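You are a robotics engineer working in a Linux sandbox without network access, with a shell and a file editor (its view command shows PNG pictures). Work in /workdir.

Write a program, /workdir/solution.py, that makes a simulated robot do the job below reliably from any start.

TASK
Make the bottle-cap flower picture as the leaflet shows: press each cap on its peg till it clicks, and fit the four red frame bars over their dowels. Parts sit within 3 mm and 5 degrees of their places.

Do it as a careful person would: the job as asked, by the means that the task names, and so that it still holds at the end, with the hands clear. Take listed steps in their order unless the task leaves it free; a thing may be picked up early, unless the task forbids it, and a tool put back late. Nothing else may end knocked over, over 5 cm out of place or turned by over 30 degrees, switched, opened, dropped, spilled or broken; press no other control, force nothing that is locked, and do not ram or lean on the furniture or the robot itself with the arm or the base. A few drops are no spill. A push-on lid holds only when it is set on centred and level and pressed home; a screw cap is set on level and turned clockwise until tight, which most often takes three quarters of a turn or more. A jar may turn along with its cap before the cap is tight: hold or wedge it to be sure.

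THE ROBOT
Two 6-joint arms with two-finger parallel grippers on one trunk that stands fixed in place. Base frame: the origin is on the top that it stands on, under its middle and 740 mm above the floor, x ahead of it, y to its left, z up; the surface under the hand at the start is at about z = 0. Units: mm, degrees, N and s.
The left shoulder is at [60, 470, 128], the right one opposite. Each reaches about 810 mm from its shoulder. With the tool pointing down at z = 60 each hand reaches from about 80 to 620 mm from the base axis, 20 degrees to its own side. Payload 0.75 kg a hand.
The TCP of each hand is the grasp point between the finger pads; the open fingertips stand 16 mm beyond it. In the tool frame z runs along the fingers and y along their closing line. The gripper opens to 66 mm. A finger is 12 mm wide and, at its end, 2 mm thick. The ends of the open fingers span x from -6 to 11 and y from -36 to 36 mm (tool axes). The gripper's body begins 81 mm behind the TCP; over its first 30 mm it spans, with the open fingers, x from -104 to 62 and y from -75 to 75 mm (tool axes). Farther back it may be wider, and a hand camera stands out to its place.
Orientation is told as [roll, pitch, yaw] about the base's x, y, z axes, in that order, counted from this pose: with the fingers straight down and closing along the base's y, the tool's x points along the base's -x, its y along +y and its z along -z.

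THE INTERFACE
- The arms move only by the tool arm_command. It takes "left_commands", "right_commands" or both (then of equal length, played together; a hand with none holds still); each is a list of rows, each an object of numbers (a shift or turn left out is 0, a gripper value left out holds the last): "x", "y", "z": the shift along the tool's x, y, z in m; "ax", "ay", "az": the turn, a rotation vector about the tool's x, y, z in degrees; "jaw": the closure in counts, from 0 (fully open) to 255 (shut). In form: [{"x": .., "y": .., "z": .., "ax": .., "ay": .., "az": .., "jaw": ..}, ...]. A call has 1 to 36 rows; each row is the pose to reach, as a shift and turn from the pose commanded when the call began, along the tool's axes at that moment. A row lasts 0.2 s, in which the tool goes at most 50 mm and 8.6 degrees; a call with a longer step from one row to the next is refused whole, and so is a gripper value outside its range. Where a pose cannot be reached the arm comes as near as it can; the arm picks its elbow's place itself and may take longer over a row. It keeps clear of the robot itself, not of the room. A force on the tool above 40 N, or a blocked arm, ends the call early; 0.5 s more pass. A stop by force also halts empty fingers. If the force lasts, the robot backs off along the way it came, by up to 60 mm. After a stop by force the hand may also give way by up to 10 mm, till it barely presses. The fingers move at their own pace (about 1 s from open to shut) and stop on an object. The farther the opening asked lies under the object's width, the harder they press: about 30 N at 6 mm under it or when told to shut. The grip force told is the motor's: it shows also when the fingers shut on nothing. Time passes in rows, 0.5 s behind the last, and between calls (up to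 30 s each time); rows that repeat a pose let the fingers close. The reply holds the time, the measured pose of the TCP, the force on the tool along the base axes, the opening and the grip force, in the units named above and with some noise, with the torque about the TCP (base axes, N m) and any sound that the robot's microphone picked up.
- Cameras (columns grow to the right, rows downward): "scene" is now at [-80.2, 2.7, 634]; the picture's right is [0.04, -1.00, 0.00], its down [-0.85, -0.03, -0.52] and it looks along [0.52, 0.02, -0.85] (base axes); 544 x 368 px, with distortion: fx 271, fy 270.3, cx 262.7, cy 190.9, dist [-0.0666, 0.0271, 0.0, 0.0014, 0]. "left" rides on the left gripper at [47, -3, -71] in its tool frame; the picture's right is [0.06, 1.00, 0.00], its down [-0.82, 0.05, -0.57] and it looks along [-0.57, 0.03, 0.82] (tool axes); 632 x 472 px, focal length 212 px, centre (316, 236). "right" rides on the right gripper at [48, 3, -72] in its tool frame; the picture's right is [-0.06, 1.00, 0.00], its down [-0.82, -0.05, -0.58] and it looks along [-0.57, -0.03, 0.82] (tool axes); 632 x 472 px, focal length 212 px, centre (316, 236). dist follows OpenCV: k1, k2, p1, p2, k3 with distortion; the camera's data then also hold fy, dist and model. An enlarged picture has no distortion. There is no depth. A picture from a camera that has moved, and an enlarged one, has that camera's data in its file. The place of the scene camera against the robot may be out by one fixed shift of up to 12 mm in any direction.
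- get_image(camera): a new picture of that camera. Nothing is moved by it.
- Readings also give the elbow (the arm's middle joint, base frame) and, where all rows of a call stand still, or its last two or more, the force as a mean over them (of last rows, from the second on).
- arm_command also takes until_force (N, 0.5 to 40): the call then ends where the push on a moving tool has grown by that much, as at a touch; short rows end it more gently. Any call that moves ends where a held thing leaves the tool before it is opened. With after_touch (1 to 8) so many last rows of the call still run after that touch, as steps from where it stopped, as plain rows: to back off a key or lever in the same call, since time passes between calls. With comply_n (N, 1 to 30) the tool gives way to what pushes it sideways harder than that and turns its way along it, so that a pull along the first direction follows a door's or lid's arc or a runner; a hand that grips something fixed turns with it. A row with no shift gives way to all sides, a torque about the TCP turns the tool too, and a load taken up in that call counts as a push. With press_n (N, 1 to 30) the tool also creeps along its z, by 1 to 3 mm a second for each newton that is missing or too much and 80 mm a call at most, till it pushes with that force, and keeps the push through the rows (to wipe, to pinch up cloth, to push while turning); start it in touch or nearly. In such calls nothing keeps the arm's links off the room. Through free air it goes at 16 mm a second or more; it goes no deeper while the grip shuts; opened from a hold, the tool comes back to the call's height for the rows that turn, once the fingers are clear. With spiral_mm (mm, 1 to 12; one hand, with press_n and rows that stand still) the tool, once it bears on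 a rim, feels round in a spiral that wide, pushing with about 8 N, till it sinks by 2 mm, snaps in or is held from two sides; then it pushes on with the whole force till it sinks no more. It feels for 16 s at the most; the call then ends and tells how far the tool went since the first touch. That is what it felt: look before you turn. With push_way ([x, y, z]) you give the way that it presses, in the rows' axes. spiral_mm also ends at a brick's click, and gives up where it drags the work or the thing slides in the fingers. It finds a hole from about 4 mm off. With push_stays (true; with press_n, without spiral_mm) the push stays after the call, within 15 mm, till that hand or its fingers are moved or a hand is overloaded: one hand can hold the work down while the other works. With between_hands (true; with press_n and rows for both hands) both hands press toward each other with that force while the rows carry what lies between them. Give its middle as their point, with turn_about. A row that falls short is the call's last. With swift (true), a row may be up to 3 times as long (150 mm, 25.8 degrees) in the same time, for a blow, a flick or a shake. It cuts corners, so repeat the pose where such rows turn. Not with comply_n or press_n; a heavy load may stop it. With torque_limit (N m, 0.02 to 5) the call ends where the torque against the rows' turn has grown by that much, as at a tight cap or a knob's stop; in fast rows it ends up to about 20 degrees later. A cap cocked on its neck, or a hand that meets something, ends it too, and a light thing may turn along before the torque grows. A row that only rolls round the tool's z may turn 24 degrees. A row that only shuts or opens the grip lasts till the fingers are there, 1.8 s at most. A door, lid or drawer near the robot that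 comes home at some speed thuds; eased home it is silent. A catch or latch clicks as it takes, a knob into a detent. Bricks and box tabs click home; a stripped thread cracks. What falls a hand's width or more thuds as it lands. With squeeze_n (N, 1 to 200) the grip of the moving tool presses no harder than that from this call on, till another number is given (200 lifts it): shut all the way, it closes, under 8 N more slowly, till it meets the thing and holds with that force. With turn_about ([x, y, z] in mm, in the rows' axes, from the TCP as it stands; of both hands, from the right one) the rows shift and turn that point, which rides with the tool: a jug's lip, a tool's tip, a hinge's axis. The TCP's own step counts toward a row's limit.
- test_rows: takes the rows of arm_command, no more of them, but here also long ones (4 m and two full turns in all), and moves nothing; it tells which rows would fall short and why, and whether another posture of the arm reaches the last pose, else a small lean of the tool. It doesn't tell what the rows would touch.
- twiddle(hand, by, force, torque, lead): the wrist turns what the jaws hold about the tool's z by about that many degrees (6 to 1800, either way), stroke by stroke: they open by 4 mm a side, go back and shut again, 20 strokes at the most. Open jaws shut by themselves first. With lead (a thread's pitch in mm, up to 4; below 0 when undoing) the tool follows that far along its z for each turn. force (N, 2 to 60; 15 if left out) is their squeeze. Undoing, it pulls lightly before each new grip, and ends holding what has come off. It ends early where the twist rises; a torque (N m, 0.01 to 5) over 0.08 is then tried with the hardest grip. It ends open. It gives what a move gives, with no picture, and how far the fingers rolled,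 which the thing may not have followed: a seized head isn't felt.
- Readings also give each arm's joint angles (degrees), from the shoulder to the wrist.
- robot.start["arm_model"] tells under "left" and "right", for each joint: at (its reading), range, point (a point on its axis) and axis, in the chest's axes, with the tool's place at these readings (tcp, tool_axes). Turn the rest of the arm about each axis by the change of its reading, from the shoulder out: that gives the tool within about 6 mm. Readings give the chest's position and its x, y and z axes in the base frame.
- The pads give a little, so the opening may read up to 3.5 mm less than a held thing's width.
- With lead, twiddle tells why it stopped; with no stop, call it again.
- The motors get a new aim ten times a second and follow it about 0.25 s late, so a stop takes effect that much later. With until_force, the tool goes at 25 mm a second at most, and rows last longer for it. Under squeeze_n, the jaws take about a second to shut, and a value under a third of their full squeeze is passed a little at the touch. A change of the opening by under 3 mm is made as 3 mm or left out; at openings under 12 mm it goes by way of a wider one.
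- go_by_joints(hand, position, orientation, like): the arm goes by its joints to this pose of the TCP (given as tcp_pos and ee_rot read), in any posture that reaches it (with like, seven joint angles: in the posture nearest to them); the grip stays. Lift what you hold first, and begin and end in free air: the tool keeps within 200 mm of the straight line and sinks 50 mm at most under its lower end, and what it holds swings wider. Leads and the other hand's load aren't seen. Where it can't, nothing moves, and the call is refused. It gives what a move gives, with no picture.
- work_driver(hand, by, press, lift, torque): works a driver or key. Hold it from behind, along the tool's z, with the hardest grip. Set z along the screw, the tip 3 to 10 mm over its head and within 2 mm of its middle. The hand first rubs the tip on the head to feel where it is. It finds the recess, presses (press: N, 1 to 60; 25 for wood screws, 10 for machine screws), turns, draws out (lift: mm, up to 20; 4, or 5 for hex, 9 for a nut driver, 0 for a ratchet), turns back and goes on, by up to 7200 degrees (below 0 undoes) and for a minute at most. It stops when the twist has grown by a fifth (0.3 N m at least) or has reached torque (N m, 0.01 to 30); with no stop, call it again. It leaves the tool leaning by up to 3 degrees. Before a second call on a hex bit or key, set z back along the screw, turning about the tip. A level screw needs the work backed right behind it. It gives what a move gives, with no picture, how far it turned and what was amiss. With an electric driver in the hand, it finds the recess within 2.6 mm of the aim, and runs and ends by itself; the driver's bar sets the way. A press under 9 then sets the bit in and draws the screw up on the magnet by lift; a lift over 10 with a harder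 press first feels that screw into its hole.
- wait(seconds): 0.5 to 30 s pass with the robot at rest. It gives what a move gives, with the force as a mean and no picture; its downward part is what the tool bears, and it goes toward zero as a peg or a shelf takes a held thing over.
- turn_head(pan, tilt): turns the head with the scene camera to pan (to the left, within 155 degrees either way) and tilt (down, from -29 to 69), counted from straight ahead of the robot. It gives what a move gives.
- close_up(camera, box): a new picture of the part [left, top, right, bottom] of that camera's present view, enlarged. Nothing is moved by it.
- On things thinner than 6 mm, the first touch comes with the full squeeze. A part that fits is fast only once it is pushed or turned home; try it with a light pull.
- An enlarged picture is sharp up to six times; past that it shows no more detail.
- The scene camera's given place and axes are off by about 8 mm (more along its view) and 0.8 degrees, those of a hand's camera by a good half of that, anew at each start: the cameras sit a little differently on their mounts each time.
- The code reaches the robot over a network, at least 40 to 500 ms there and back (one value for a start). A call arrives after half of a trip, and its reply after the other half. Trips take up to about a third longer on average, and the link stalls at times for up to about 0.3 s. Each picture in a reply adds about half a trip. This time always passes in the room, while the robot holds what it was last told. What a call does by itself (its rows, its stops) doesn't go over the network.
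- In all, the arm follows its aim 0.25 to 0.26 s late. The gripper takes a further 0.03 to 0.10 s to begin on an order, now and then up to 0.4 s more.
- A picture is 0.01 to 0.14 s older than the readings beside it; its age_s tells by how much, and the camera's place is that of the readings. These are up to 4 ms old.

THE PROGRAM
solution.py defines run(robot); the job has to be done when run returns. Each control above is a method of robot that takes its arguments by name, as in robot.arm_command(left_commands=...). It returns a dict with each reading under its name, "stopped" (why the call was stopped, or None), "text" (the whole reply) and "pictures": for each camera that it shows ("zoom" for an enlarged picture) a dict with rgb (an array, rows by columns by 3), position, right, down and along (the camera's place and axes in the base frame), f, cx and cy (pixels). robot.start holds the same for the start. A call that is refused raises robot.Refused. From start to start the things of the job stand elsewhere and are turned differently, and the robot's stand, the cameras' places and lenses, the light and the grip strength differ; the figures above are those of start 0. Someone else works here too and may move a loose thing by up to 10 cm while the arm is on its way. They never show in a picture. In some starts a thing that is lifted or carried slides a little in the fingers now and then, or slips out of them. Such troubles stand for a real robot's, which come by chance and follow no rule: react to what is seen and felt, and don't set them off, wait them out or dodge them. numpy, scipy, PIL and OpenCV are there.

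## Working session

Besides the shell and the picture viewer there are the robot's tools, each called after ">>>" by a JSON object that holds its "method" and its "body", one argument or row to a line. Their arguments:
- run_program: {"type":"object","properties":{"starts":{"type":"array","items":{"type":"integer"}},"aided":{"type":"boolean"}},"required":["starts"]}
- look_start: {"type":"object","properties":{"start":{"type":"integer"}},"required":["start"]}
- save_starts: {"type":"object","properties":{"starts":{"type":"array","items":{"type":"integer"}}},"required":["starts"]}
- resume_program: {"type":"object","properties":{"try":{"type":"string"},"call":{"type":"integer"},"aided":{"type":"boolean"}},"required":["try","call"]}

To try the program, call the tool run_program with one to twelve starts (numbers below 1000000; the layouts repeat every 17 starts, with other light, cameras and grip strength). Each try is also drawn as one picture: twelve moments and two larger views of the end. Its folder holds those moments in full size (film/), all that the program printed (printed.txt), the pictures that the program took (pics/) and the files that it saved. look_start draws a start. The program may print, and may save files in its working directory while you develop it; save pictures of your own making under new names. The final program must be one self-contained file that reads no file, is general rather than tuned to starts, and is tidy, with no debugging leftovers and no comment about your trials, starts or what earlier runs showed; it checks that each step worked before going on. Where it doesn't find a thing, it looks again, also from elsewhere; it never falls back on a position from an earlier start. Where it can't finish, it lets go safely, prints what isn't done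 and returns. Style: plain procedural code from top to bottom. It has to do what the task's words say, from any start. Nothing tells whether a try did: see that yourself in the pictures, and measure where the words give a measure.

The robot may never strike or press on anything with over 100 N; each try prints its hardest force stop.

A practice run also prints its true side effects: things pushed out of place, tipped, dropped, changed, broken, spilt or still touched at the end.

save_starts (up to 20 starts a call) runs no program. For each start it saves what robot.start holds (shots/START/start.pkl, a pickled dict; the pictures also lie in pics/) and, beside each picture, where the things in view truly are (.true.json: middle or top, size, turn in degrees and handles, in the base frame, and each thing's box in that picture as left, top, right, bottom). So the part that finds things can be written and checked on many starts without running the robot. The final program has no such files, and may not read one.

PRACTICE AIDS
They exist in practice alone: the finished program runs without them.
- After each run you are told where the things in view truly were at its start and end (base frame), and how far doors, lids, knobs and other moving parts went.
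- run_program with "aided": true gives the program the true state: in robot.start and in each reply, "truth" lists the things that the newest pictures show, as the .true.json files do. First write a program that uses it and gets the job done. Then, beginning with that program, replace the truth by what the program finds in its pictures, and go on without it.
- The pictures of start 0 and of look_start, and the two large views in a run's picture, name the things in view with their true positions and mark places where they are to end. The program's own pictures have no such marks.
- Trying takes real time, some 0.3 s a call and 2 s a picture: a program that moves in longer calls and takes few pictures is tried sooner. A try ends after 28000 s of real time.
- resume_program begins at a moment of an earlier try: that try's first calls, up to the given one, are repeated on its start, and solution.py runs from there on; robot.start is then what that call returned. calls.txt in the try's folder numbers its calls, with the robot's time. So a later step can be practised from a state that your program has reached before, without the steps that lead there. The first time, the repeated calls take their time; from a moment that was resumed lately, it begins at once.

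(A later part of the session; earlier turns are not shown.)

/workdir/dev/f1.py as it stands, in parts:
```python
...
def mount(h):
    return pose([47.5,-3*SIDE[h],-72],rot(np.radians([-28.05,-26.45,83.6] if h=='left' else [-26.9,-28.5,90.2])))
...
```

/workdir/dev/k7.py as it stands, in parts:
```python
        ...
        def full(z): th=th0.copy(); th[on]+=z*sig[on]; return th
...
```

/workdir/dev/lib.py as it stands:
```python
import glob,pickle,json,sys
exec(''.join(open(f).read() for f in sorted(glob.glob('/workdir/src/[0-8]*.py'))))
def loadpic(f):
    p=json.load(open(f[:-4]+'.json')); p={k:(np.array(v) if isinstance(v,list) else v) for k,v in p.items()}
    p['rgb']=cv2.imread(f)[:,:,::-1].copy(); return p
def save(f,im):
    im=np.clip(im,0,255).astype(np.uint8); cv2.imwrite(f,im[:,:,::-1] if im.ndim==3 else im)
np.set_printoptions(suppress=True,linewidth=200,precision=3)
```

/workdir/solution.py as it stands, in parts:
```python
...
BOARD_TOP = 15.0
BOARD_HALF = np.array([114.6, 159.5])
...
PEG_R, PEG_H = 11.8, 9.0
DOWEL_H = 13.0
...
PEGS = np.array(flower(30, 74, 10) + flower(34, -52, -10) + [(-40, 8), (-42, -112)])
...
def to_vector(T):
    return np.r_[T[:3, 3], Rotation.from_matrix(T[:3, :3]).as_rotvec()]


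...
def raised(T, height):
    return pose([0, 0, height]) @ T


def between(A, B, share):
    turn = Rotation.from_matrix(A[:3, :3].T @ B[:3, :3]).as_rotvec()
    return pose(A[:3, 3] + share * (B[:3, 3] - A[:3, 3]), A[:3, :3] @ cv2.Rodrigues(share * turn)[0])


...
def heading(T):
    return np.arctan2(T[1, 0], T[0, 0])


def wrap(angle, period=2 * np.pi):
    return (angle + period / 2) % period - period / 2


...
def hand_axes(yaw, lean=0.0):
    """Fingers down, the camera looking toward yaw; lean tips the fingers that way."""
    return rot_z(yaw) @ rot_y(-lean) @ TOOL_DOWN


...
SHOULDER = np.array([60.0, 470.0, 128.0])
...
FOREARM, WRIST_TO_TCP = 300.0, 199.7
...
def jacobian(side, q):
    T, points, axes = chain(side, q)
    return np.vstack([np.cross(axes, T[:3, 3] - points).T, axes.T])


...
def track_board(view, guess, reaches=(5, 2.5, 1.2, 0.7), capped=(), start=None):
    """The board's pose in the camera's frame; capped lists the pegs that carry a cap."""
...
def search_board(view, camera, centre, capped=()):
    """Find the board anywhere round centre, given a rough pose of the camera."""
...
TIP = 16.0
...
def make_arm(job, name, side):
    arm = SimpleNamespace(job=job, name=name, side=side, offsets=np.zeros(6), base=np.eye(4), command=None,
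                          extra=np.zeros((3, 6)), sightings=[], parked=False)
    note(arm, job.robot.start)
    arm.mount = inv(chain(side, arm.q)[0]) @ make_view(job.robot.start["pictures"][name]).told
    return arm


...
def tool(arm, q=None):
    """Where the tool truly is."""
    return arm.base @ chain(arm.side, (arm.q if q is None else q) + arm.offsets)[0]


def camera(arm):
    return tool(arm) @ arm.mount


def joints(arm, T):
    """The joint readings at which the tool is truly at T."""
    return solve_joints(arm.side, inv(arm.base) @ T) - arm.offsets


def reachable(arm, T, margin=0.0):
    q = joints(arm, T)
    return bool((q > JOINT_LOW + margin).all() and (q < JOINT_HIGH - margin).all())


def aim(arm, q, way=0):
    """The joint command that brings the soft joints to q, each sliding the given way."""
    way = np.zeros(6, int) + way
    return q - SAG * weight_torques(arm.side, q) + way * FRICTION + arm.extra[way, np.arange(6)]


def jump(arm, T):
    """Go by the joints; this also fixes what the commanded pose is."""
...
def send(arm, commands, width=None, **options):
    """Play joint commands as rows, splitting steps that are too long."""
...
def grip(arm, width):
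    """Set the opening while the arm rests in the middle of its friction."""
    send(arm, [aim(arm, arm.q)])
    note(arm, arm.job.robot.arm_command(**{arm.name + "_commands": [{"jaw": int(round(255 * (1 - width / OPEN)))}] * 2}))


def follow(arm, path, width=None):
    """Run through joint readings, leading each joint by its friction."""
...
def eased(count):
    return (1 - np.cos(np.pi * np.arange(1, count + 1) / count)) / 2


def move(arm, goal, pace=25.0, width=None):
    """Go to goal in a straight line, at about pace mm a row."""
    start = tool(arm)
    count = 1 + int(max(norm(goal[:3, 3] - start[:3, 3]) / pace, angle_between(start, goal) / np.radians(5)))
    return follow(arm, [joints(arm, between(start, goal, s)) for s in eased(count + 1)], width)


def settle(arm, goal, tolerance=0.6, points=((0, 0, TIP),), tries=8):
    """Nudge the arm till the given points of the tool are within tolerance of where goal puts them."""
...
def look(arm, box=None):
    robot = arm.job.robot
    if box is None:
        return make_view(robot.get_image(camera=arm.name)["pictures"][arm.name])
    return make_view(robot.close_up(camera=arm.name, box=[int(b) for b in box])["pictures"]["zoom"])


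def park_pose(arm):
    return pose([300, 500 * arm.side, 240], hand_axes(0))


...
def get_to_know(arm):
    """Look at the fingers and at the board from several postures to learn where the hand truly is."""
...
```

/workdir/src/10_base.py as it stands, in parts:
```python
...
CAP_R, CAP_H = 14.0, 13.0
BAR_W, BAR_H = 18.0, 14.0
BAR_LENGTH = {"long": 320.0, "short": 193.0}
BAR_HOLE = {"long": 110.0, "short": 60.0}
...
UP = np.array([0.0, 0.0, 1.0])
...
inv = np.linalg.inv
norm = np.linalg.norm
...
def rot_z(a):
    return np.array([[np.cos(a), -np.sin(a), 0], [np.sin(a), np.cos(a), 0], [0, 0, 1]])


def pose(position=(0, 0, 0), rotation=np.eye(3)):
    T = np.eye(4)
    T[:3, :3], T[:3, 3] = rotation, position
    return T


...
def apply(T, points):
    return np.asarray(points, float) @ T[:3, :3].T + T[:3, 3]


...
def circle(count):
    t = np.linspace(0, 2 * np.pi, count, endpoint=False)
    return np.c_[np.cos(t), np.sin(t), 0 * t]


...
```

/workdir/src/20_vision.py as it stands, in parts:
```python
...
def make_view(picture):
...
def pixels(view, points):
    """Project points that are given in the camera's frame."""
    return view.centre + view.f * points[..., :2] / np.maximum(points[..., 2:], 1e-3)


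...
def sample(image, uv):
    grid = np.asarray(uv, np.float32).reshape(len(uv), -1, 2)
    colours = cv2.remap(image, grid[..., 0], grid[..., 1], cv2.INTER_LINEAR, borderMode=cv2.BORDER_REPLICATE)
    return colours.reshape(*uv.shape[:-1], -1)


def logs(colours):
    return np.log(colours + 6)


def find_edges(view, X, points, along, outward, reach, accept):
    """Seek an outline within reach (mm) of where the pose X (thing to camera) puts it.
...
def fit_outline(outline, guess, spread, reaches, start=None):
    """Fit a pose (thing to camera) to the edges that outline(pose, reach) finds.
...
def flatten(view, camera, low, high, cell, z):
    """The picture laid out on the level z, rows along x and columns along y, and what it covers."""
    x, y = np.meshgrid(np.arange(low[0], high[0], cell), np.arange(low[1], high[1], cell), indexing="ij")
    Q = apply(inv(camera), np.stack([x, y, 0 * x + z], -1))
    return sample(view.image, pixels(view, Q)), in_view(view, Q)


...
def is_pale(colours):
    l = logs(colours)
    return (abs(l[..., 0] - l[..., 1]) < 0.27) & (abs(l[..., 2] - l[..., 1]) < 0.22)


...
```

View /workdir/v/a.png

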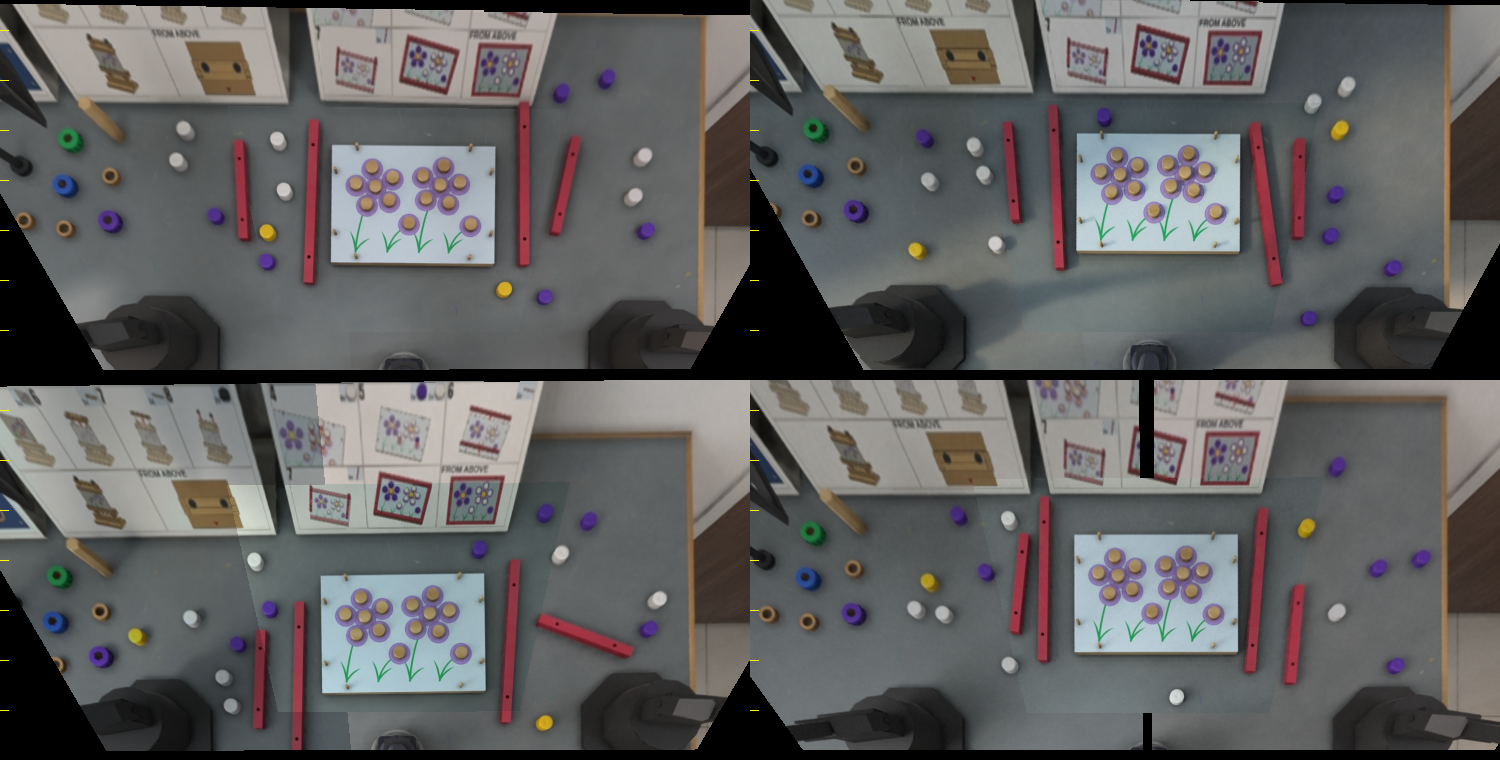

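```bash
cd /workdir; cat > dev/s2.py <<'E'
exec(open('/workdir/dev/lib.py').read())
out=[]
for s in (8,5):
    f=f'runs/009_start{s}'
    L=pickle.load(open(f+'/log.pkl','rb')); v=make_view(loadpic(f+'/pics/009_zoom.png'))
    x0=L['board'][0,3]+210
    for lean in (8,14,20):
        l=np.radians(lean)
        h,y=np.meshgrid(np.arange(330,-20,-1.),np.arange(230,-270,-1.),indexing='ij')
        P=np.stack([x0+h*np.sin(l),y,h*np.cos(l)],-1)
        im=sample(v.image,pixels(v,apply(inv(L['eye']),P))).copy()
        for yy in range(0,500,50): im[:,yy]=(0,255,0)
        im[330]=(0,255,0);im[30]=(0,255,0)
        out.append(im)
save('v/a.png',np.vstack([np.hstack(out[:3]),np.hstack(out[3:])]))
E
python3 dev/s2.py
```

```text
Traceback (most recent call last):
  File "/workdir/dev/s2.py", line 5, in <module>
    L=pickle.load(open(f+'/log.pkl','rb')); v=make_view(loadpic(f+'/pics/009_zoom.png'))
                                                        ~~~~~~~^^^^^^^^^^^^^^^^^^^^^^^^
  File "<string>", line 4, in loadpic
FileNotFoundError: [Errno 2] No such file or directory: 'runs/009_start5/pics/009_zoom.json'
```

View /workdir/v/a.png

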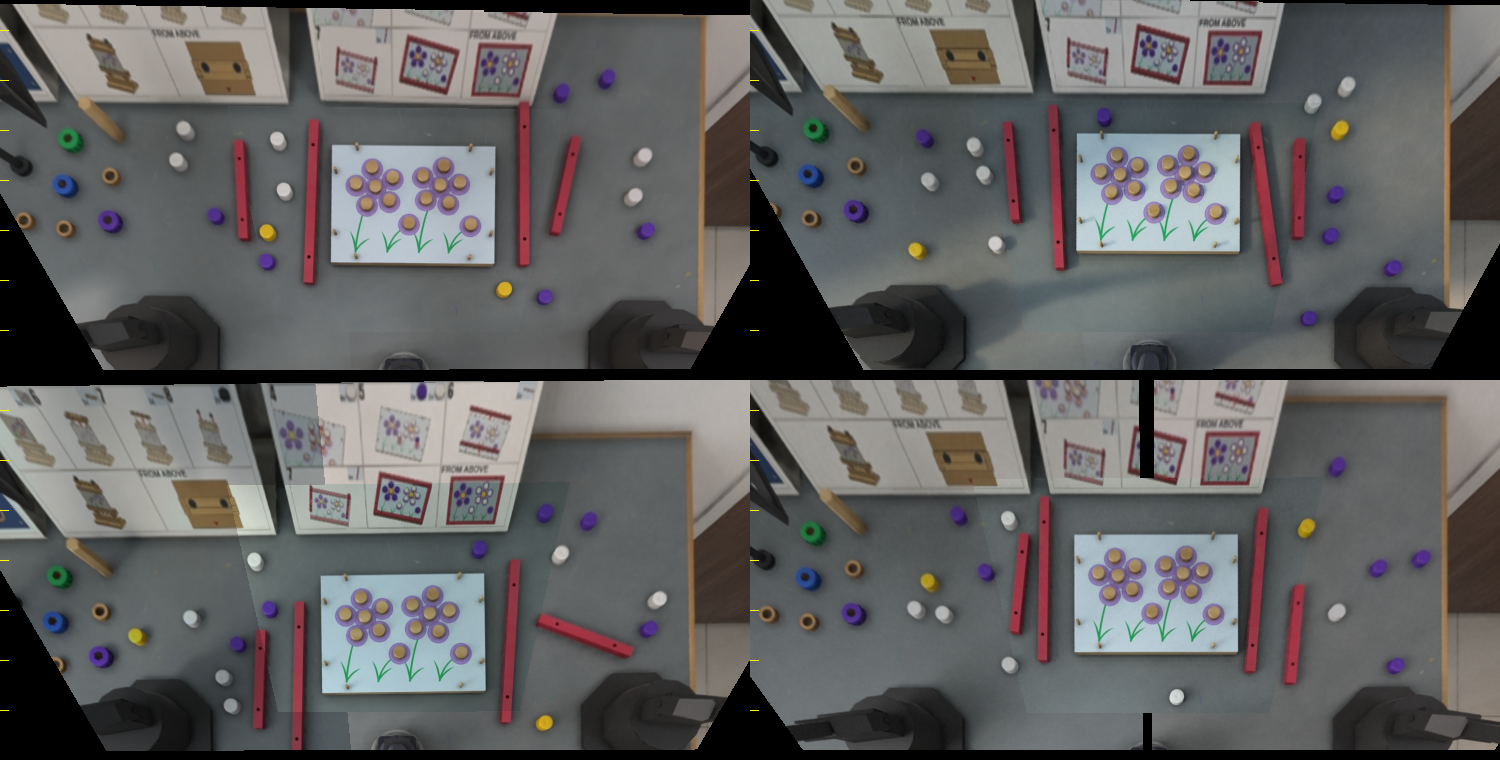

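```bash
cd /workdir; sed -i 's/for s in (8,5)/for s in (8,)/; s/np.vstack(\[np.hstack(out\[:3\]),np.hstack(out\[3:\])\])/np.hstack(out)/' dev/s2.py; python3 dev/s2.py
```

```text
(no output)
```

View /workdir/v/a.png

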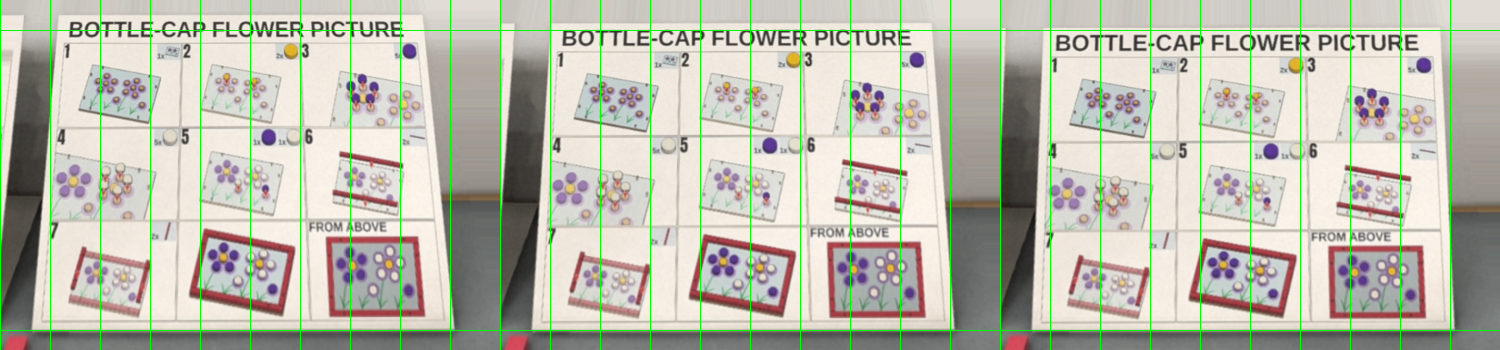

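```bash
cd /workdir; cat > src/25_parts.py <<'E'
# ---------------------------------------------------------------- caps and bars in pictures

COLOURS = ("yellow", "violet", "white")


def tints(colours):
    l = logs(colours)
    return l[..., 0] - l[..., 1], l[..., 2] - l[..., 1]


def has_colour(kind, colours):
    red, blue = tints(colours)
    if kind == "violet":
        return (blue > 0.6) & (red > 0.1) & (red < blue + 0.1)
    if kind == "yellow":
        return (blue < -0.75) & (red < 0.6)
    if kind == "white":
        return is_pale(colours)
    return (red > 0.6) & (blue > -0.35) & (red > blue + 0.35)


def cap_outline(eye):
    """Points, directions and outward directions of a cap's outline as seen from eye."""
    rounding = 1.2
    outward = circle(72)
    out = (eye - CAP_R * outward) @ outward.T
    out, up = np.diag(out), eye[2] - CAP_H
    tilt = np.arctan2(np.maximum(-out, 0), up)[:, None]
    top = (CAP_R - rounding + rounding * np.cos(tilt)) * outward + (CAP_H - rounding + rounding * np.sin(tilt)) * UP
    points = np.where(out[:, None] > 0, CAP_R * outward, top)
    return points, np.cross(UP, outward), outward


def bar_outline(kind, eye):
    """The same for a bar's long sides, its ends and its two holes."""
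    half, parts = np.array([BAR_LENGTH[kind] / 2, BAR_W / 2, 0]), []
    for axis, count in ((1, 60), (0, 12)):
        outward = np.repeat([np.eye(3)[axis], -np.eye(3)[axis]], count, 0)
        along = np.cross(UP, outward)
        points = (outward + np.tile(np.linspace(-0.85, 0.85, count), 2)[:, None] * along) * half
        points[((eye - points) * outward).sum(1) < 0, 2] = BAR_H
        parts.append((points, along, outward))
    outward = np.tile(circle(24), (2, 1))
    centres = np.repeat([[BAR_HOLE[kind], 0, BAR_H], [-BAR_HOLE[kind], 0, BAR_H]], 24, 0)
    return parts + [(centres + HOLE_R * outward, np.cross(UP, outward), -outward)]


def fit_part(view, kind, guess, spread, reaches, start=None):
    """A part's pose in the camera's frame; its origin is the middle of its underside."""
    def border(inside, outside):
        if kind == "white":
            return is_pale(inside) & (logs(inside)[..., 1] > logs(outside)[..., 1] + 0.1)
        return has_colour(kind, inside) & ~has_colour(kind, outside)

    def hole(inside, outside):
        return has_colour(kind, inside) & (logs(outside)[..., 0] < logs(inside)[..., 0] - 0.15)

    def outline(X, reach):
        eye = inv(X)[:3, 3]
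        if kind in COLOURS:
            return [find_edges(view, X, *cap_outline(eye), reach, border)]
        sides, ends, holes = bar_outline(kind, eye)
        return [find_edges(view, X, *sides, reach, border), find_edges(view, X, *ends, reach, border),
                find_edges(view, X, *holes, min(reach, 3), hole)]

    return fit_outline(outline, guess, spread, reaches, start)


def blobs(mask, low, cell):
    count, labels = cv2.connectedComponents(mask.astype(np.uint8))
    return [low + cell * np.argwhere(labels == i) for i in np.nonzero(np.bincount(labels.ravel()) > 200 / cell ** 2)[0] if i]


def find_parts(view, camera, low, high, on_table):
    """The caps and bars that lie between the corners low and high, where on_table(x, y) allows."""
    cell, found = 2, []
    image, seen = flatten(view, camera, low, high, cell, CAP_H / 2)
    seen &= on_table(*np.meshgrid(np.arange(low[0], high[0], cell), np.arange(low[1], high[1], cell), indexing="ij"))
    if seen.sum() < 500:
        return found
    light = logs(image)[..., 1]
    level = np.percentile(light[seen], 65)
    plain = np.where(seen & is_pale(image) & (light > level - 0.7), light, level)
    bright = light > cv2.medianBlur((40 * plain).astype(np.uint8), 35) / 40 + 0.27
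    for colour in COLOURS + ("red",):
        mask = seen & has_colour(colour, image) & (bright if colour == "white" else True)
        for blob in blobs(cv2.morphologyEx(mask.astype(np.uint8), cv2.MORPH_OPEN, np.ones((3, 3))), low, cell):
            middle = blob.mean(0)
            way = np.linalg.svd(blob - middle, full_matrices=False)[2][0]
            run = (blob - middle) @ way
            kind = colour if colour != "red" else min(BAR_LENGTH, key=lambda k: abs(BAR_LENGTH[k] + 8 - np.ptp(run)))
            if abs(np.ptp(run) - BAR_LENGTH.get(kind, 2 * CAP_R) - 4) > 20:
                continue
            guess = pose([*middle + way * (run.max() + run.min()) / 2, 0], rot_z(np.arctan2(way[1], way[0])))
            fit = fit_part(view, kind, inv(camera) @ guess, [8, 8, 0.01, 1e-4, 1e-4, 0.05], (6, 3, 1.5))
            found.append(SimpleNamespace(kind=kind, pose=camera @ fit.X, share=fit.share, area=len(blob) * cell ** 2))
    return found


E
sed -i 's/^BAR_W, BAR_H = 18.0, 14.0/BAR_W, BAR_H, HOLE_R = 18.0, 14.0, 3.5/' src/10_base.py
cat > dev/s3.py <<'E'
exec(open('/workdir/dev/lib.py').read())
import time
for f in sorted(glob.glob('runs/009_start*')):
    L=pickle.load(open(f+'/log.pkl','rb')); B=L['board']
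    def on_table(x,y):
        p=apply(inv(B),np.stack([x,y,0*x],-1))
        return ~((abs(p[...,0])<119)&(abs(p[...,1])<164))&~((x>B[0,3]+208)&(y>B[1,3]-230))
    Z=sorted(glob.glob(f+'/pics/*_zoom.png'))[:3]; R=[]; t=time.time()
    for z in Z:
        v=make_view(loadpic(z))
        for p in find_parts(v,L['eye'],np.array([-40,-640]),np.array([760,660]),on_table):
            if not any(q.kind==p.kind and norm(q.pose[:2,3]-p.pose[:2,3])<15 for q in R): R.append(p)
    print(f[-7:],len(R),round(time.time()-t,1),' '.join(f"{p.kind[0]}{p.share:.2f}"+(f"({p.pose[0,3]:.0f},{p.pose[1,3]:.0f},{p.area})" if p.share<0.8 else '') for p in sorted(R,key=lambda p:p.kind)))
E
python3 dev/s3.py
```

```text
_start0 24 0.8 l0.95 l0.99 s0.91 s0.95 v1.00 v1.00 v0.35(316,584,1332) v0.93 v1.00 v1.00 v1.00 w1.00 w1.00 w1.00 w1.00 w1.00 w0.29(40,-615,680) w0.49(54,-623,412) w0.14(140,-601,312) w0.22(524,-605,576) w1.00 w0.36(740,-615,308) y1.00 y1.00
_start1 22 0.6 l0.97 l0.96 s1.00 s0.98 v1.00 v0.33(315,575,1348) v1.00 v0.96 v1.00 v0.97 v1.00 w1.00 w1.00 w1.00 w1.00 w0.36(121,-617,520) w1.00 w1.00 w0.21(515,-614,556) w0.33(707,-626,332) y1.00 y1.00
_start2 21 0.6 l0.99 l0.96 s0.99 s0.99 v1.00 v1.00 v0.35(278,637,1424) v0.99 v0.99 v1.00 v1.00 w1.00 w1.00 w0.15(511,-161,228) w1.00 w1.00 w1.00 w1.00 w0.25(474,-553,548) y1.00 y1.00
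_start3 20 0.6 l0.88 l0.99 s1.00 s0.71(483,-286,4160) v0.97 v0.35(307,644,976) v1.00 v1.00 v1.00 v0.99 v1.00 w1.00 w1.00 w1.00 w1.00 w1.00 w1.00 w0.21(498,-538,660) y1.00 y1.00
_start4 23 0.6 l0.95 l0.66(392,201,6688) s0.92 s0.98 v1.00 v0.38(331,585,1284) v1.00 v1.00 v1.00 v1.00 v1.00 w1.00 w1.00 w1.00 w1.00 w1.00 w0.22(40,-608,708) w0.15(139,-602,304) w1.00 w0.24(552,-151,264) w0.33(753,-598,408) y1.00 y1.00
_start5 22 0.7 l0.92 l0.95 s0.98 s0.94 v0.97 v0.36(310,591,1320) v1.00 v1.00 v0.99 v1.00 v0.99 w1.00 w1.00 w1.00 w1.00 w1.00 w0.19(46,-607,880) w0.18(140,-603,352) w1.00 w0.22(527,-598,596) y1.00 y1.00
_start6 20 0.6 l0.98 l0.89 s0.93 s1.00 v1.00 v0.40(336,583,1388) v1.00 v0.99 v1.00 v1.00 v0.99 w1.00 w0.93 w1.00 w1.00 w1.00 w0.45(155,-614,652) w1.00 y1.00 y1.00
_start7 21 0.5 l0.97 s0.74(198,198,4604) s0.92 s0.97 v0.97 v1.00 v1.00 v0.38(202,595,1220) v0.99 v1.00 v1.00 w1.00 w1.00 w1.00 w0.89 w1.00 w1.00 w0.36(461,-601,448) w0.11(735,-257,1052) y1.00 y0.99
_start8 21 0.6 l0.98 l0.99 s0.97 s0.98 v0.39(291,588,1364) v1.00 v0.97 v1.00 v1.00 v1.00 v1.00 w1.00 w0.99 w1.00 w1.00 w1.00 w0.14(26,-622,540) w1.00 w0.18(527,-35,324) y1.00 y1.00
```

```bash
cd /workdir; python3 - <<'E'
s=open('src/25_parts.py').read()
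s=s.replace("""            found.append(SimpleNamespace(kind=kind, pose=camera @ fit.X, share=fit.share, area=len(blob) * cell ** 2))
""","""            if fit.share > 0.68 and fit.shares.min() > 0.55:
                found.append(SimpleNamespace(kind=kind, pose=camera @ fit.X, share=fit.share))
""")
s=s.replace("""    out = (eye - CAP_R * outward) @ outward.T
    out, up = np.diag(out), eye[2] - CAP_H
    tilt = np.arctan2(np.maximum(-out, 0), up)[:, None]
""","""    out = outward @ eye - CAP_R
    tilt = np.arctan2(np.maximum(-out, 0), eye[2] - CAP_H)[:, None]
""")
open('src/25_parts.py','w').write(s)
E
cat > src/40_survey.py <<'E'
# ---------------------------------------------------------------- surveying the table

TABLE_LOW, TABLE_HIGH = np.array([-60, -660]), np.array([780, 680])


def zoom_on(job, xs, ys):
    """An enlarged picture of a patch of the table from the scene camera."""
    uv = pixels(job.overview, apply(inv(job.eye), [[x, y, 0] for x in xs for y in ys]))
    box = np.r_[np.maximum(uv.min(0), 0), np.minimum(uv.max(0), job.overview.size)]
    return make_view(job.robot.close_up(camera="scene", box=[int(b) for b in box])["pictures"]["zoom"])


def find_board(job):
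    """Turn the head till the board is seen; this also tells where the scene camera truly is."""
    for pan, tilt in ((0, 55), (0, 62), (12, 50), (-12, 50)):
        job.robot.turn_head(pan=pan, tilt=tilt)
        job.overview = make_view(job.robot.get_image(camera="scene")["pictures"]["scene"])
        job.eye = job.overview.told
        view = zoom_on(job, (100, 600), (-250, 250))
        fit = search_board(view, view.told, (330, 0))
        if fit is not None:
            seen = view.told @ fit.X
            job.board = pose([*seen[:2, 3], 0], rot_z(heading(seen)))
            job.eye = job.board @ inv(fit.X)
            return True
    return False


def find_leaflets(job, view):
    """The x of the leaflets' foot behind the board, and the y of their right-hand end."""
    low = job.board[:2, 3] + [140, -270]
    image, seen = flatten(view, job.eye, low, low + [150, 400], 2, 0)
    light = logs(image)[..., 1]
    profile = np.median(light[:, 100:], axis=1)
    foot = np.argmax((profile[4:] - profile[:-4])[:-6]) + 2
    margin = light[foot + 2:foot + 5].mean(0) > profile[foot - 2:foot + 4].mean()
    return low + 2 * np.array([foot, np.argmax(margin)])


def on_table(job, x, y):
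    local = apply(inv(job.board), np.stack([x, y, 0 * x], -1))
    on_board = (abs(local[..., :2]) < BOARD_HALF + 4).all(-1)
    return ~on_board & ~((x > job.leaflets[0] - 2) & (y > job.leaflets[1] - 10 - 0.4 * (x - job.leaflets[0])))


def find_clutter(job, view):
    """Spots on the table that are coloured by something other than the kit."""
    cell = 6
    image, seen = flatten(view, job.eye, TABLE_LOW, TABLE_HIGH, cell, 0)
    spots = TABLE_LOW + cell * np.argwhere(seen)
    red, blue = (t[seen] - np.median(t[seen]) for t in tints(image))
    spots = spots[(np.hypot(red, blue) > 0.3) & on_table(job, *spots.T)]
    local = apply(inv(job.board), np.c_[spots, np.zeros(len(spots))])
    spots = spots[(abs(local[:, :2]) > BOARD_HALF + 35).any(1)]
    return spots[(gaps(spots, np.array([footprint(p) for p in job.parts]).reshape(-1, 6)) > 24).all(1)]


def survey(job):
    """Park both arms and list the parts that lie loose on the table."""
    for arm in job.arms:
        park(arm)
    x, y = job.board[:2, 3]
    views = [zoom_on(job, (x - 260, x + 290), (y - 290, y + 290)), zoom_on(job, (-20, x + 230), (100, 620)),
             zoom_on(job, (-20, x + 350), (-620, -100))]
    fit = search_board(views[0], job.eye, (x, y), job.capped)
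    if fit is not None:
        note_board(job, job.eye @ fit.X)
    job.leaflets = job.leaflets if job.leaflets is not None else find_leaflets(job, views[0])
    found = [p for view in views
             for p in find_parts(view, job.eye, TABLE_LOW, TABLE_HIGH, lambda x, y: on_table(job, x, y))]
    job.parts = []
    for part in sorted(found, key=lambda p: -p.share):
        if all(norm(part.pose[:2, 3] - p.pose[:2, 3]) > 18 for p in job.parts):
            job.parts.append(part)
    job.clutter = np.vstack([find_clutter(job, view) for view in views])


def note_board(job, seen):
    """Follow the board if it has been pushed."""
    corners = np.c_[[[1, 1], [-1, -1]] * BOARD_HALF, np.zeros(2)]
    if norm(apply(seen, corners) - apply(job.board, corners), axis=1).max() > 4:
        job.board = pose([*seen[:2, 3], 0], rot_z(heading(seen)))


E
cat > src/50_plan.py <<'E'
# ---------------------------------------------------------------- keeping clear of things

LEAFLET_LEAN, LEAFLET_H = np.radians(25), 280.0
ROBOT_BODY = np.array([(0, 0, 50, 30), (0, 0, 32, 700)] + [(60, y, r, h) for y in (470, -470)
                                                           for r, h in ((105, 20), (60, 170))], float)
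PAD_X = 3.0
COMFORTABLE_REACH = 565.0


def footprint(part):
    """A part as a rounded strip: its two ends, its radius and its top."""
    half, radius = (0, CAP_R) if part.kind in COLOURS else (BAR_LENGTH[part.kind] / 2 - 5, BAR_W / 2)
    ends = apply(part.pose, [[half, 0, BAR_H], [-half, 0, BAR_H]])
    return np.r_[ends[:, :2].ravel(), radius, ends[:, 2].max()]


def posts(spots, radius, top):
    spots = np.reshape(spots, (-1, np.shape(spots)[-1]))[:, :2]
    return np.c_[spots, spots, np.zeros(len(spots)) + radius, np.zeros(len(spots)) + top]


def gaps(points, strips):
    """The level distance from each point to each strip."""
    run = strips[:, 2:4] - strips[:, :2]
    offset = points[:, None, :2] - strips[:, :2]
    share = np.clip((offset * run).sum(2) / ((run ** 2).sum(1) + 1e-9), 0, 1)
    return norm(offset - share[..., None] * run, axis=2) - strips[:, 4]


def obstacles(arm, without=None):
    """All that stands on the table as strips, leaving out one loose part or one place."""
    job = arm.job
    corners = apply(job.board, np.c_[[[1, 1], [1, -1], [-1, -1], [-1, 1]] * BOARD_HALF, np.zeros(4)])[:, :2]
    strips = [np.c_[corners, np.roll(corners, 1, 0), np.ones(4), np.full(4, BOARD_TOP)], posts(job.clutter, 4, 80),
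              posts(apply(arm.base, ROBOT_BODY[:, :3] * [1, 1, 0]), ROBOT_BODY[:, 2], ROBOT_BODY[:, 3])]
    strips += [footprint(part) for part in job.parts if part is not without]
    for place in job.places:
        seat = job.board @ place.seat
        if place is without:
            continue
        if place.filled:
            strips.append(footprint(SimpleNamespace(kind=place.kind, pose=seat)))
        elif place.kind in COLOURS:
            strips.append(posts(seat[:2, 3], PEG_R, BOARD_TOP + PEG_H))
        else:
            strips.append(posts(apply(seat, holes(place.kind)), 3, BOARD_TOP + DOWEL_H))
    return np.vstack(strips)


def holes(kind):
    return np.array([[1, 0, 0], [-1, 0, 0]]) * BAR_HOLE.get(kind, 0.0)


def hand_hull(width):
    """Points on the outside of the fingers, the camera and the gripper's body."""
    half = width / 2
    levels = [(TIP, -2, 8, half), (TIP, -2, 8, half + 2), (10, -4, 9, half + 4.7), (5, -6, 10, half + 7),
              (-4, -9, 12, half + 11), (-30, -20, 18, half + 24), (-60, -35, 30, half + 40), (-60, 25, 72, 25),
              (-81, -104, 62, 75), (-81, -104, 62, 25), (-150, -110, 70, 80)]
    return np.array([(x, side * y, z) for z, back, front, y in levels
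                     for x in np.linspace(back, front, 3) for side in (1, -1)])


def room(job, points, strips):
    """How far points stay from the strips that reach up to them and from the leaflets."""
    strips = strips[gaps(points.mean(0)[None], strips)[0] < 40 + norm(points - points.mean(0), axis=1).max()]
    level = np.where(points[:, 2:] < strips[:, 5] + 1.5, gaps(points, strips), 99).min(initial=99)
    ahead = (job.leaflets[0] - points[:, 0]) * np.cos(LEAFLET_LEAN) + points[:, 2] * np.sin(LEAFLET_LEAN)
    leaflets = np.max([ahead, job.leaflets[1] - points[:, 1], points[:, 2] - LEAFLET_H], axis=0).min()
    return min(level, leaflets - 4)


def bearing(arm, T):
    """The direction from the shoulder to the wrist, and how far that is."""
    wrist = T[:3, 3] - WRIST_TO_TCP * T[:3, 2] - apply(arm.base, SHOULDER * [1, arm.side, 1])
    return np.arctan2(wrist[1], wrist[0]), norm(wrist[:2])


def hand_yaw(T):
    return np.arctan2(-T[0, 1], T[1, 1])


def awkwardness(arm, T, width, strips):
    """A cost for working at the tool pose T; it is infinite where that cannot be done."""
    way, reach = bearing(arm, T)
    twist = abs(wrap(hand_yaw(T) - way))
    if reach > 588 or twist > 2.2 or not all(reachable(arm, raised(T, h), 0.04) for h in (0, 55)):
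        return np.inf
    clear = room(arm.job, apply(T, hand_hull(width)), strips)
    if clear < 0.3:
        return np.inf
    return 12 / min(clear, 12) + 0.5 * twist ** 2 + 0.15 * max(reach - COMFORTABLE_REACH + 15, 0) + 0.05 * max(190 - reach, 0)


# ---------------------------------------------------------------- choosing how to hold a part


def part_width(kind):
    return 2 * CAP_R if kind in COLOURS else BAR_W


def hold_pose(lean, shift=0.0):
    """The tool's pose in the frame of a part that it holds."""
    axes = hand_axes(0, lean)
    pad = np.array([shift, 0, 3.0 + 5 * abs(np.sin(lean))])
    return pose(pad - axes @ [PAD_X, 0, TIP], axes)


def best_turn(arm, kind, where, hold, width, strips):
    """The cheapest way to turn a part's frame at where, given its symmetry: cost and pose."""
    turns = np.radians(np.arange(0, 360, 12 if kind in COLOURS else 180))
    options = [where @ pose(rotation=rot_z(turn)) for turn in turns]
    return min(((awkwardness(arm, P @ hold, width, strips), P) for P in options), key=lambda o: o[0])


def holds(kind):
    """The ways to hold a part, each with a cost."""
    shifts = [0] if kind in COLOURS else [0, -20, -40]
    return [(abs(lean) / 8 + abs(shift) / 15, hold_pose(np.radians(lean), shift))
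            for lean in (0, 10, 20, 30, 40, -12, -24) for shift in shifts]


def plan_transfer(arm, part, goal, place=None):
    """The best way for this arm to take a loose part and to put it at goal."""
    best = SimpleNamespace(cost=np.inf)
    width, around_part, around_goal = part_width(part.kind), obstacles(arm, part), obstacles(arm, place or part)
    if max(bearing(arm, P)[1] for P in (part.pose, goal)) > 750:
        return best
    for cost, hold in sorted(holds(part.kind), key=lambda h: h[0]):
        if cost + 2 > best.cost:
            break
        put, end = best_turn(arm, part.kind, goal, hold, width + 6, around_goal)
        if put < np.inf:
            take, start = best_turn(arm, part.kind, part.pose, hold, width + 12, around_part)
            if cost + take + put < best.cost:
                best = SimpleNamespace(cost=cost + take + put, arm=arm, part=part, hold=hold, start=start, end=end)
    return best


# ---------------------------------------------------------------- travelling


def swing(arm, A, B, share):
    """A pose between two others on a path that goes round the shoulder."""
    shoulder = pose(apply(arm.base, SHOULDER * [1, arm.side, 0]))
    ways = np.array([bearing(arm, T)[0] for T in (A, B)])
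    twists = wrap(np.array([hand_yaw(A), hand_yaw(B)]) - ways)
    ends = [pose(rotation=rot_z(-way)) @ inv(shoulder) @ T for way, T in zip(ways, (A, B))]
    T = between(*(pose(E[:3, 3], rot_z(-twist) @ E[:3, :3]) for E, twist in zip(ends, twists)), share)
    mix = [1 - share, share]
    return shoulder @ pose(rotation=rot_z(ways @ mix)) @ pose(T[:3, 3], rot_z(twists @ mix) @ T[:3, :3])


def travel(arm, goal, load=np.zeros((0, 3)), width=None, pace=28.0):
    """Go to goal through free air, by a detour if the hand or its load would come near something."""
    start, strips = tool(arm), obstacles(arm)
    hull = np.vstack([hand_hull(max(arm.width, width or 0)), load])
    turn = abs(joints(arm, goal) - arm.q).max()
    count = 2 + int(max(norm(goal[:3, 3] - start[:3, 3]) / pace, turn / np.radians(5)))
    best = None
    for detour in ([0, 0, 0], [-35, 0, 0], [35, 0, 0], [0, 0, 40], [-70, 0, 30], [70, 0, 30], [0, 0, 100], [-70, 0, 100]):
        path = [pose(np.sin(np.pi * s) ** 0.7 * np.array(detour)) @ swing(arm, start, goal, s)
                for s in eased(count + int(norm(detour) / 15))[:-1]] + [goal]
        clear = [room(arm.job, apply(T, hull), strips) if reachable(arm, T) else -99 for T in path]
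        if best is None or min(clear) > best[0] + 1:
            best = min(clear), path
        if min(clear) >= min(10, clear[0] - 1, clear[-1] - 1):
            break
    follow(arm, [joints(arm, T) for T in best[1]], width)


def park(arm):
    if not arm.parked:
        travel(arm, park_pose(arm), pace=35)
        arm.parked = True


E
cat > dev/e6.py <<'E'
def make_places():
    kinds = [("yellow", 0), ("yellow", 6)] + [("violet", i) for i in range(1, 6)] + [("white", i) for i in range(7, 13)] + [("violet", 13)]
    places = [SimpleNamespace(kind=k, peg=i, seat=pose([*PEGS[i], BOARD_TOP]), filled=False) for k, i in kinds]
    places += [SimpleNamespace(kind="long", seat=pose([x, 0, BOARD_TOP], rot_z(np.pi / 2)), filled=False) for x in (106, -106)]
    return places + [SimpleNamespace(kind="short", seat=pose([0, y, BOARD_TOP]), filled=False) for y in (151, -151)]
import pickle
COMPLIANCE=np.radians([0.19,0.19,0.2,0.75,0.75,1.8])
def V(T): return (to_vector(T)*[1,1,1,57.3,57.3,57.3]).round(2)
def snd(arm): return [l for l in arm.reply['text'].split('\n') if 'sound' in l.lower() or 'click' in l.lower() or 'hear' in l.lower()]
def setup(robot):
    np.set_printoptions(suppress=True,linewidth=200)
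    job=SimpleNamespace(robot=robot,capped=[],leaflets=None,places=make_places())
    job.arms=[make_arm(job,'left',1),make_arm(job,'right',-1)]
    for a in job.arms: jump(a,park_pose(a)); a.parked=True
    find_board(job); survey(job); print(len(job.parts),job.leaflets-job.board[:2,3],len(job.clutter))
    return job
def trial(job,arm,place,LOG):
    plans=[plan_transfer(arm,p,job.board@place.seat,place) for p in job.parts if p.kind==place.kind]
    P=min(plans,key=lambda p:p.cost); kind=place.kind; w=part_width(kind)
    print(kind,'cost',round(P.cost,1),V(P.start),V(P.hold))
    travel(arm,raised(P.start@P.hold,50),width=w+12)
    v=look(arm); C=camera(arm); fit=fit_part(v,kind,inv(C)@P.start,[8,8,0.01,1e-4,1e-4,0.05 if kind not in COLOURS else 1e-4],(12,8,4,2,1)); at=C@fit.X
    print('seen',fit.shares.round(2),V(inv(P.start)@at))
    T=at@P.hold
    move(arm,raised(T,14)); settle(arm,raised(T,14),1.0); move(arm,T,4); m=settle(arm,T,0.7)
    grip(arm,0); print('miss',round(m,2),'width',arm.width,arm.reply[arm.name+'_finger_force'])
    H=inv(tool(arm))@at
    def inhand(tag,H):
        v=look(arm); LOG.append((tag,kind,tool(arm),arm.mount,H,job.board))
        f=fit_part(v,kind,inv(arm.mount)@H,[2,2,0.5,0.01,0.01,0.03 if kind not in COLOURS else 1e-4],(3,1.5,0.8)); print(tag,f.shares.round(2),V(inv(H)@arm.mount@f.X)); return v,arm.mount@f.X
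    v,H=inhand('gripped',H)
    job.parts=[p for p in job.parts if p is not P.part]
    move(arm,raised(T,42),10); inhand('lifted',H)
    top=PEG_H if kind in COLOURS else DOWEL_H
    travel(arm,raised(P.end,27)@inv(H),apply(H,holes(kind)*1.5))
    pts=apply(H,holes(kind))
    G=raised(P.end,top+4)@inv(H); move(arm,G,5); settle(arm,G,1.0,pts)
    v,H2=inhand('hover',H)
    f=track_board(v,inv(camera(arm))@job.board,(3,1.5,0.7),job.capped); B=camera(arm)@f.X; print('board',round(f.share,2),f.hits,V(inv(job.board)@B))
    end=B@inv(job.board)@P.end
    G=raised(end,top+1.5)@inv(H); print('settle',settle(arm,G,0.5,pts))
    look(arm,(190,30,442,230))
    def state(tag): print(tag,apply(inv(end)@tool(arm),pts[:1 if kind in COLOURS else 2]).round(1).tolist(),arm.force,arm.width,snd(arm))
    for h in np.arange(top-0.5,-1,-2):
        G=raised(end,h)@inv(H); follow(arm,[joints(arm,G)]*2); state(h)
        if apply(inv(end)@tool(arm),pts)[:,2].mean()>h+2.5: break
    for F in (4,8,12,16,20,25):
        z=apply(inv(end)@tool(arm),pts)[:,2].mean(); q=joints(arm,raised(end,z-0.5)@inv(H)); J=jacobian(arm.side,q)
        send(arm,[aim(arm,q,[0,1,0,0,0,0])-COMPLIANCE*F*J[2]/1000]*4); state(f'F{F}')
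    print(arm.reply['text'][-300:] if not LOG[3:] else '')
    grip(arm,w+6); state('open'); inhand('released',H); T=tool(arm)
    move(arm,raised(T,45),8); look(arm)
    place.filled=True
    if kind in COLOURS: job.capped.append(place.peg)
def run(robot):
    job=setup(robot); LOG=[]
    arm=job.arms[0]; get_to_know(arm)
    try:
        for i in (0,2,12,16): trial(job,arm,job.places[i],LOG)
    except Setback as e: print(e)
    pickle.dump(LOG,open('log.pkl','wb'))
E
cat > build.sh <<'E'
#!/bin/bash
cd /workdir; cat src/[0-8]*.py ${1:-src/90*.py} > solution.py; python3 -m py_compile solution.py
E
chmod +x build.sh; ./build.sh dev/e6.py
```

```text
(no output)
```

>>> {"method": "run_program", "body": {
  "starts": [0]
}}

```text
start 0: the program ran to its end; ended at 270 s after 188 calls; force stops 0; side effects: none; picture: runs/010_start0/film.png
truly, at the start (base frame, mm): long frame bar middle [376.0, 196.0, 7.0], turned -1.0 degrees; long frame bar middle [320.0, -280.0, 7.0], turned -1.0 degrees; short frame bar middle [417.0, 378.0, 7.0], turned 97.0 degrees; short frame bar middle [400.0, -327.0, 7.0], turned -3.0 degrees; yellow bottle cap middle [407.0, -430.0, 7.0], turned -97.0 degrees; yellow bottle cap middle [506.0, 290.0, 7.0], turned -109.0 degrees; violet bottle cap middle [318.0, -427.0, 7.0], turned -2.0 degrees; violet bottle cap middle [222.0, 270.0, 7.0], turned 40.0 degrees; violet bottle cap middle [285.0, 250.0, 7.0], turned -93.0 degrees; violet bottle cap middle [340.0, -499.0, 7.0], turned -58.0 degrees; violet bottle cap middle [117.0, -327.0, 7.0], turned 17.0 degrees; white bottle cap middle [475.0, -222.0, 7.0], turned -1.0 degrees; white bottle cap middle [625.0, -354.0, 7.0], turned 30.0 degrees; white bottle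 cap middle [344.0, 310.0, 7.0], turned -132.0 degrees; white bottle cap middle [474.0, 479.0, 7.0], turned -78.0 degrees; white bottle cap middle [506.0, 77.0, 7.0], turned 180.0 degrees
truly, at the end (base frame, mm): long frame bar middle [376.0, 196.0, 7.0], turned -1.0 degrees; long frame bar middle [320.0, -280.0, 7.0], turned -1.0 degrees; short frame bar middle [344.0, 136.0, 22.0], turned -180.0 degrees; short frame bar middle [400.0, -327.0, 7.0], turned -3.0 degrees; yellow bottle cap middle [407.0, -430.0, 7.0], turned -97.0 degrees; yellow bottle cap middle [374.0, 59.0, 22.0], turned -65.0 degrees; violet bottle cap middle [318.0, -427.0, 7.0], turned -2.0 degrees; violet bottle cap middle [411.0, 66.0, 22.0], turned 68.0 degrees; violet bottle cap middle [285.0, 250.0, 7.0], turned -93.0 degrees; violet bottle cap middle [340.0, -499.0, 7.0], turned -58.0 degrees; violet bottle cap middle [117.0, -327.0, 7.0], turned 17.0 degrees; white bottle cap middle [475.0, -222.0, 7.0], turned -1.0 degrees; white bottle cap middle [625.0, -354.0, 7.0], turned 30.0 degrees; white bottle cap middle [344.0, 310.0, 7.0], turned -132.0 degrees; white bottle cap middle [474.0, 479.0, 7.0], turned -78.0 degrees; white bottle cap middle [506.0, 77.0, 7.0], turned 180.0 degrees
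0.     5.29] [  3.     0.    19.     0.   180.01   0.  ]
seen [1.] [ 0.06  2.52 -0.    0.   -0.   -0.  ]
miss 0.69 width 26.7 30.1
gripped [0.81] [ 0.96  1.02 -0.93  0.13  0.07 -0.  ]
lifted [0.85] [ 0.11 -0.03 -0.14  0.18  0.03 -0.  ]
hover [0.65] [ 0.12  0.06 -0.48  0.06  0.06 -0.  ]
board 0.58 341 [ 0.57 -0.64 -0.11 -0.13  0.01 -0.06]
settle 1.086878780441536
8.5 [[0.2, 0.2, 9.4]] [ 2.3 -3.4  0.8] 26.7 []
6.5 [[0.4, -0.4, 6.9]] [ 1.2 -1.5  1.9] 26.7 []
4.5 [[0.2, 0.0, 5.8]] [-2.7  4.2  0.8] 26.7 []
2.5 [[-0.5, 0.2, 1.6]] [ 1.5 -1.7  2. ] 26.7 []
0.5 [[-0.6, -0.1, 0.9]] [-3.1  6.6  0.3] 26.7 []
F4 [[-0.4, -0.1, 0.3]] [-1.6  3.2  4.7] 26.7 []
F8 [[-0.3, -0.1, 0.1]] [ 0.5 -2.7 10.3] 26.7 []
F12 [[0.1, 0.0, -1.1]] [-1.2  2.8  9.7] 26.6 ['heard: snap']
F16 [[0.0, 0.0, -1.2]] [ 2.3 -3.6 17.4] 26.6 []
F20 [[0.0, 0.0, -1.3]] [-0.3  1.9 19. ] 26.6 []
F25 [[-0.1, -0.2, -2.4]] [-2.   2.7 22.5] 26.5 []

open [[-0.4, 0.5, -2.4]] [-1.   1.9 -1.3] 33.5 []
released [0.92] [ 0.71 -0.53  0.72 -0.08 -0.    0.  ]
short cost 3.1 [422.25 372.31  -0.    -0.    -0.   -83.44] [  3.     0.    19.     0.   180.01   0.  ]
seen [1.   0.75 0.6 ] [-1.91  0.52  0.    0.    0.   -0.1 ]
miss 0.58 width 16.9 29.9
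gripped [0.93 1.   0.75] [ 0.18 -0.07 -0.14  0.21  0.6   0.1 ]
lifted [0.93 0.   0.72] [ 0.06  0.04 -0.71 -0.1  -0.    0.01]
hover [0.93 1.   0.8 ] [ 0.03  0.13 -0.54 -0.04 -0.34  0.05]
board 0.54 200 [ 0.53  0.21 -0.93  0.07 -0.06  0.02]
settle 1.1155674267161155
12.5 [[60.2, -0.6, 14.3], [-59.8, -0.6, 14.0]] [-0.1  0.3  3.5] 16.9 []
10.5 [[60.2, -0.3, 11.3], [-59.8, -0.3, 11.0]] [-0.5  0.1  2.7] 16.9 []
8.5 [[60.4, -0.4, 9.4], [-59.6, -0.4, 9.1]] [-1.9 -1.6  2. ] 16.9 []
6.5 [[60.6, -0.4, 7.3], [-59.4, -0.2, 6.8]] [-0.5 -1.   1.5] 16.9 []
4.5 [[60.2, 0.1, 4.9], [-59.8, 0.3, 4.6]] [ 0.7 -0.8  2.8] 16.9 []
2.5 [[60.0, -0.5, 1.7], [-60.0, -0.6, 1.6]] [-2.4  3.6  1.2] 16.9 []
0.5 [[60.3, -0.4, 0.8], [-59.7, -0.3, 0.7]] [ 0.7 -1.2  3.3] 16.9 []
F4 [[60.4, -0.4, 0.8], [-59.6, -0.3, 0.5]] [ 1.  -0.7 10.7] 16.9 []
F8 [[60.4, -0.4, 0.8], [-59.6, -0.3, 0.5]] [ 0.6 -0.6 11.3] 16.9 []
F12 [[60.4, -0.4, 0.8], [-59.6, -0.3, 0.5]] [-2.8  2.9 15. ] 16.9 []
F16 [[60.4, -0.4, 0.7], [-59.6, -0.3, 0.6]] [-1.   2.8 15.8] 16.9 []
F20 [[60.4, -0.5, 0.7], [-59.6, -0.4, 0.6]] [-2.7  3.6 19.5] 16.9 []
F25 [[60.4, -0.4, 0.6], [-59.6, -0.3, 0.5]] [-0.2 -0.1 23.4] 16.9 []

open [[60.5, -0.7, 0.6], [-59.5, -0.6, 0.5]] [-0.7  0.9 -0.7] 23.9 []
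released [0.97 1.   0.68] [-0.01  0.66 -0.21  0.    0.44  0.16]
```

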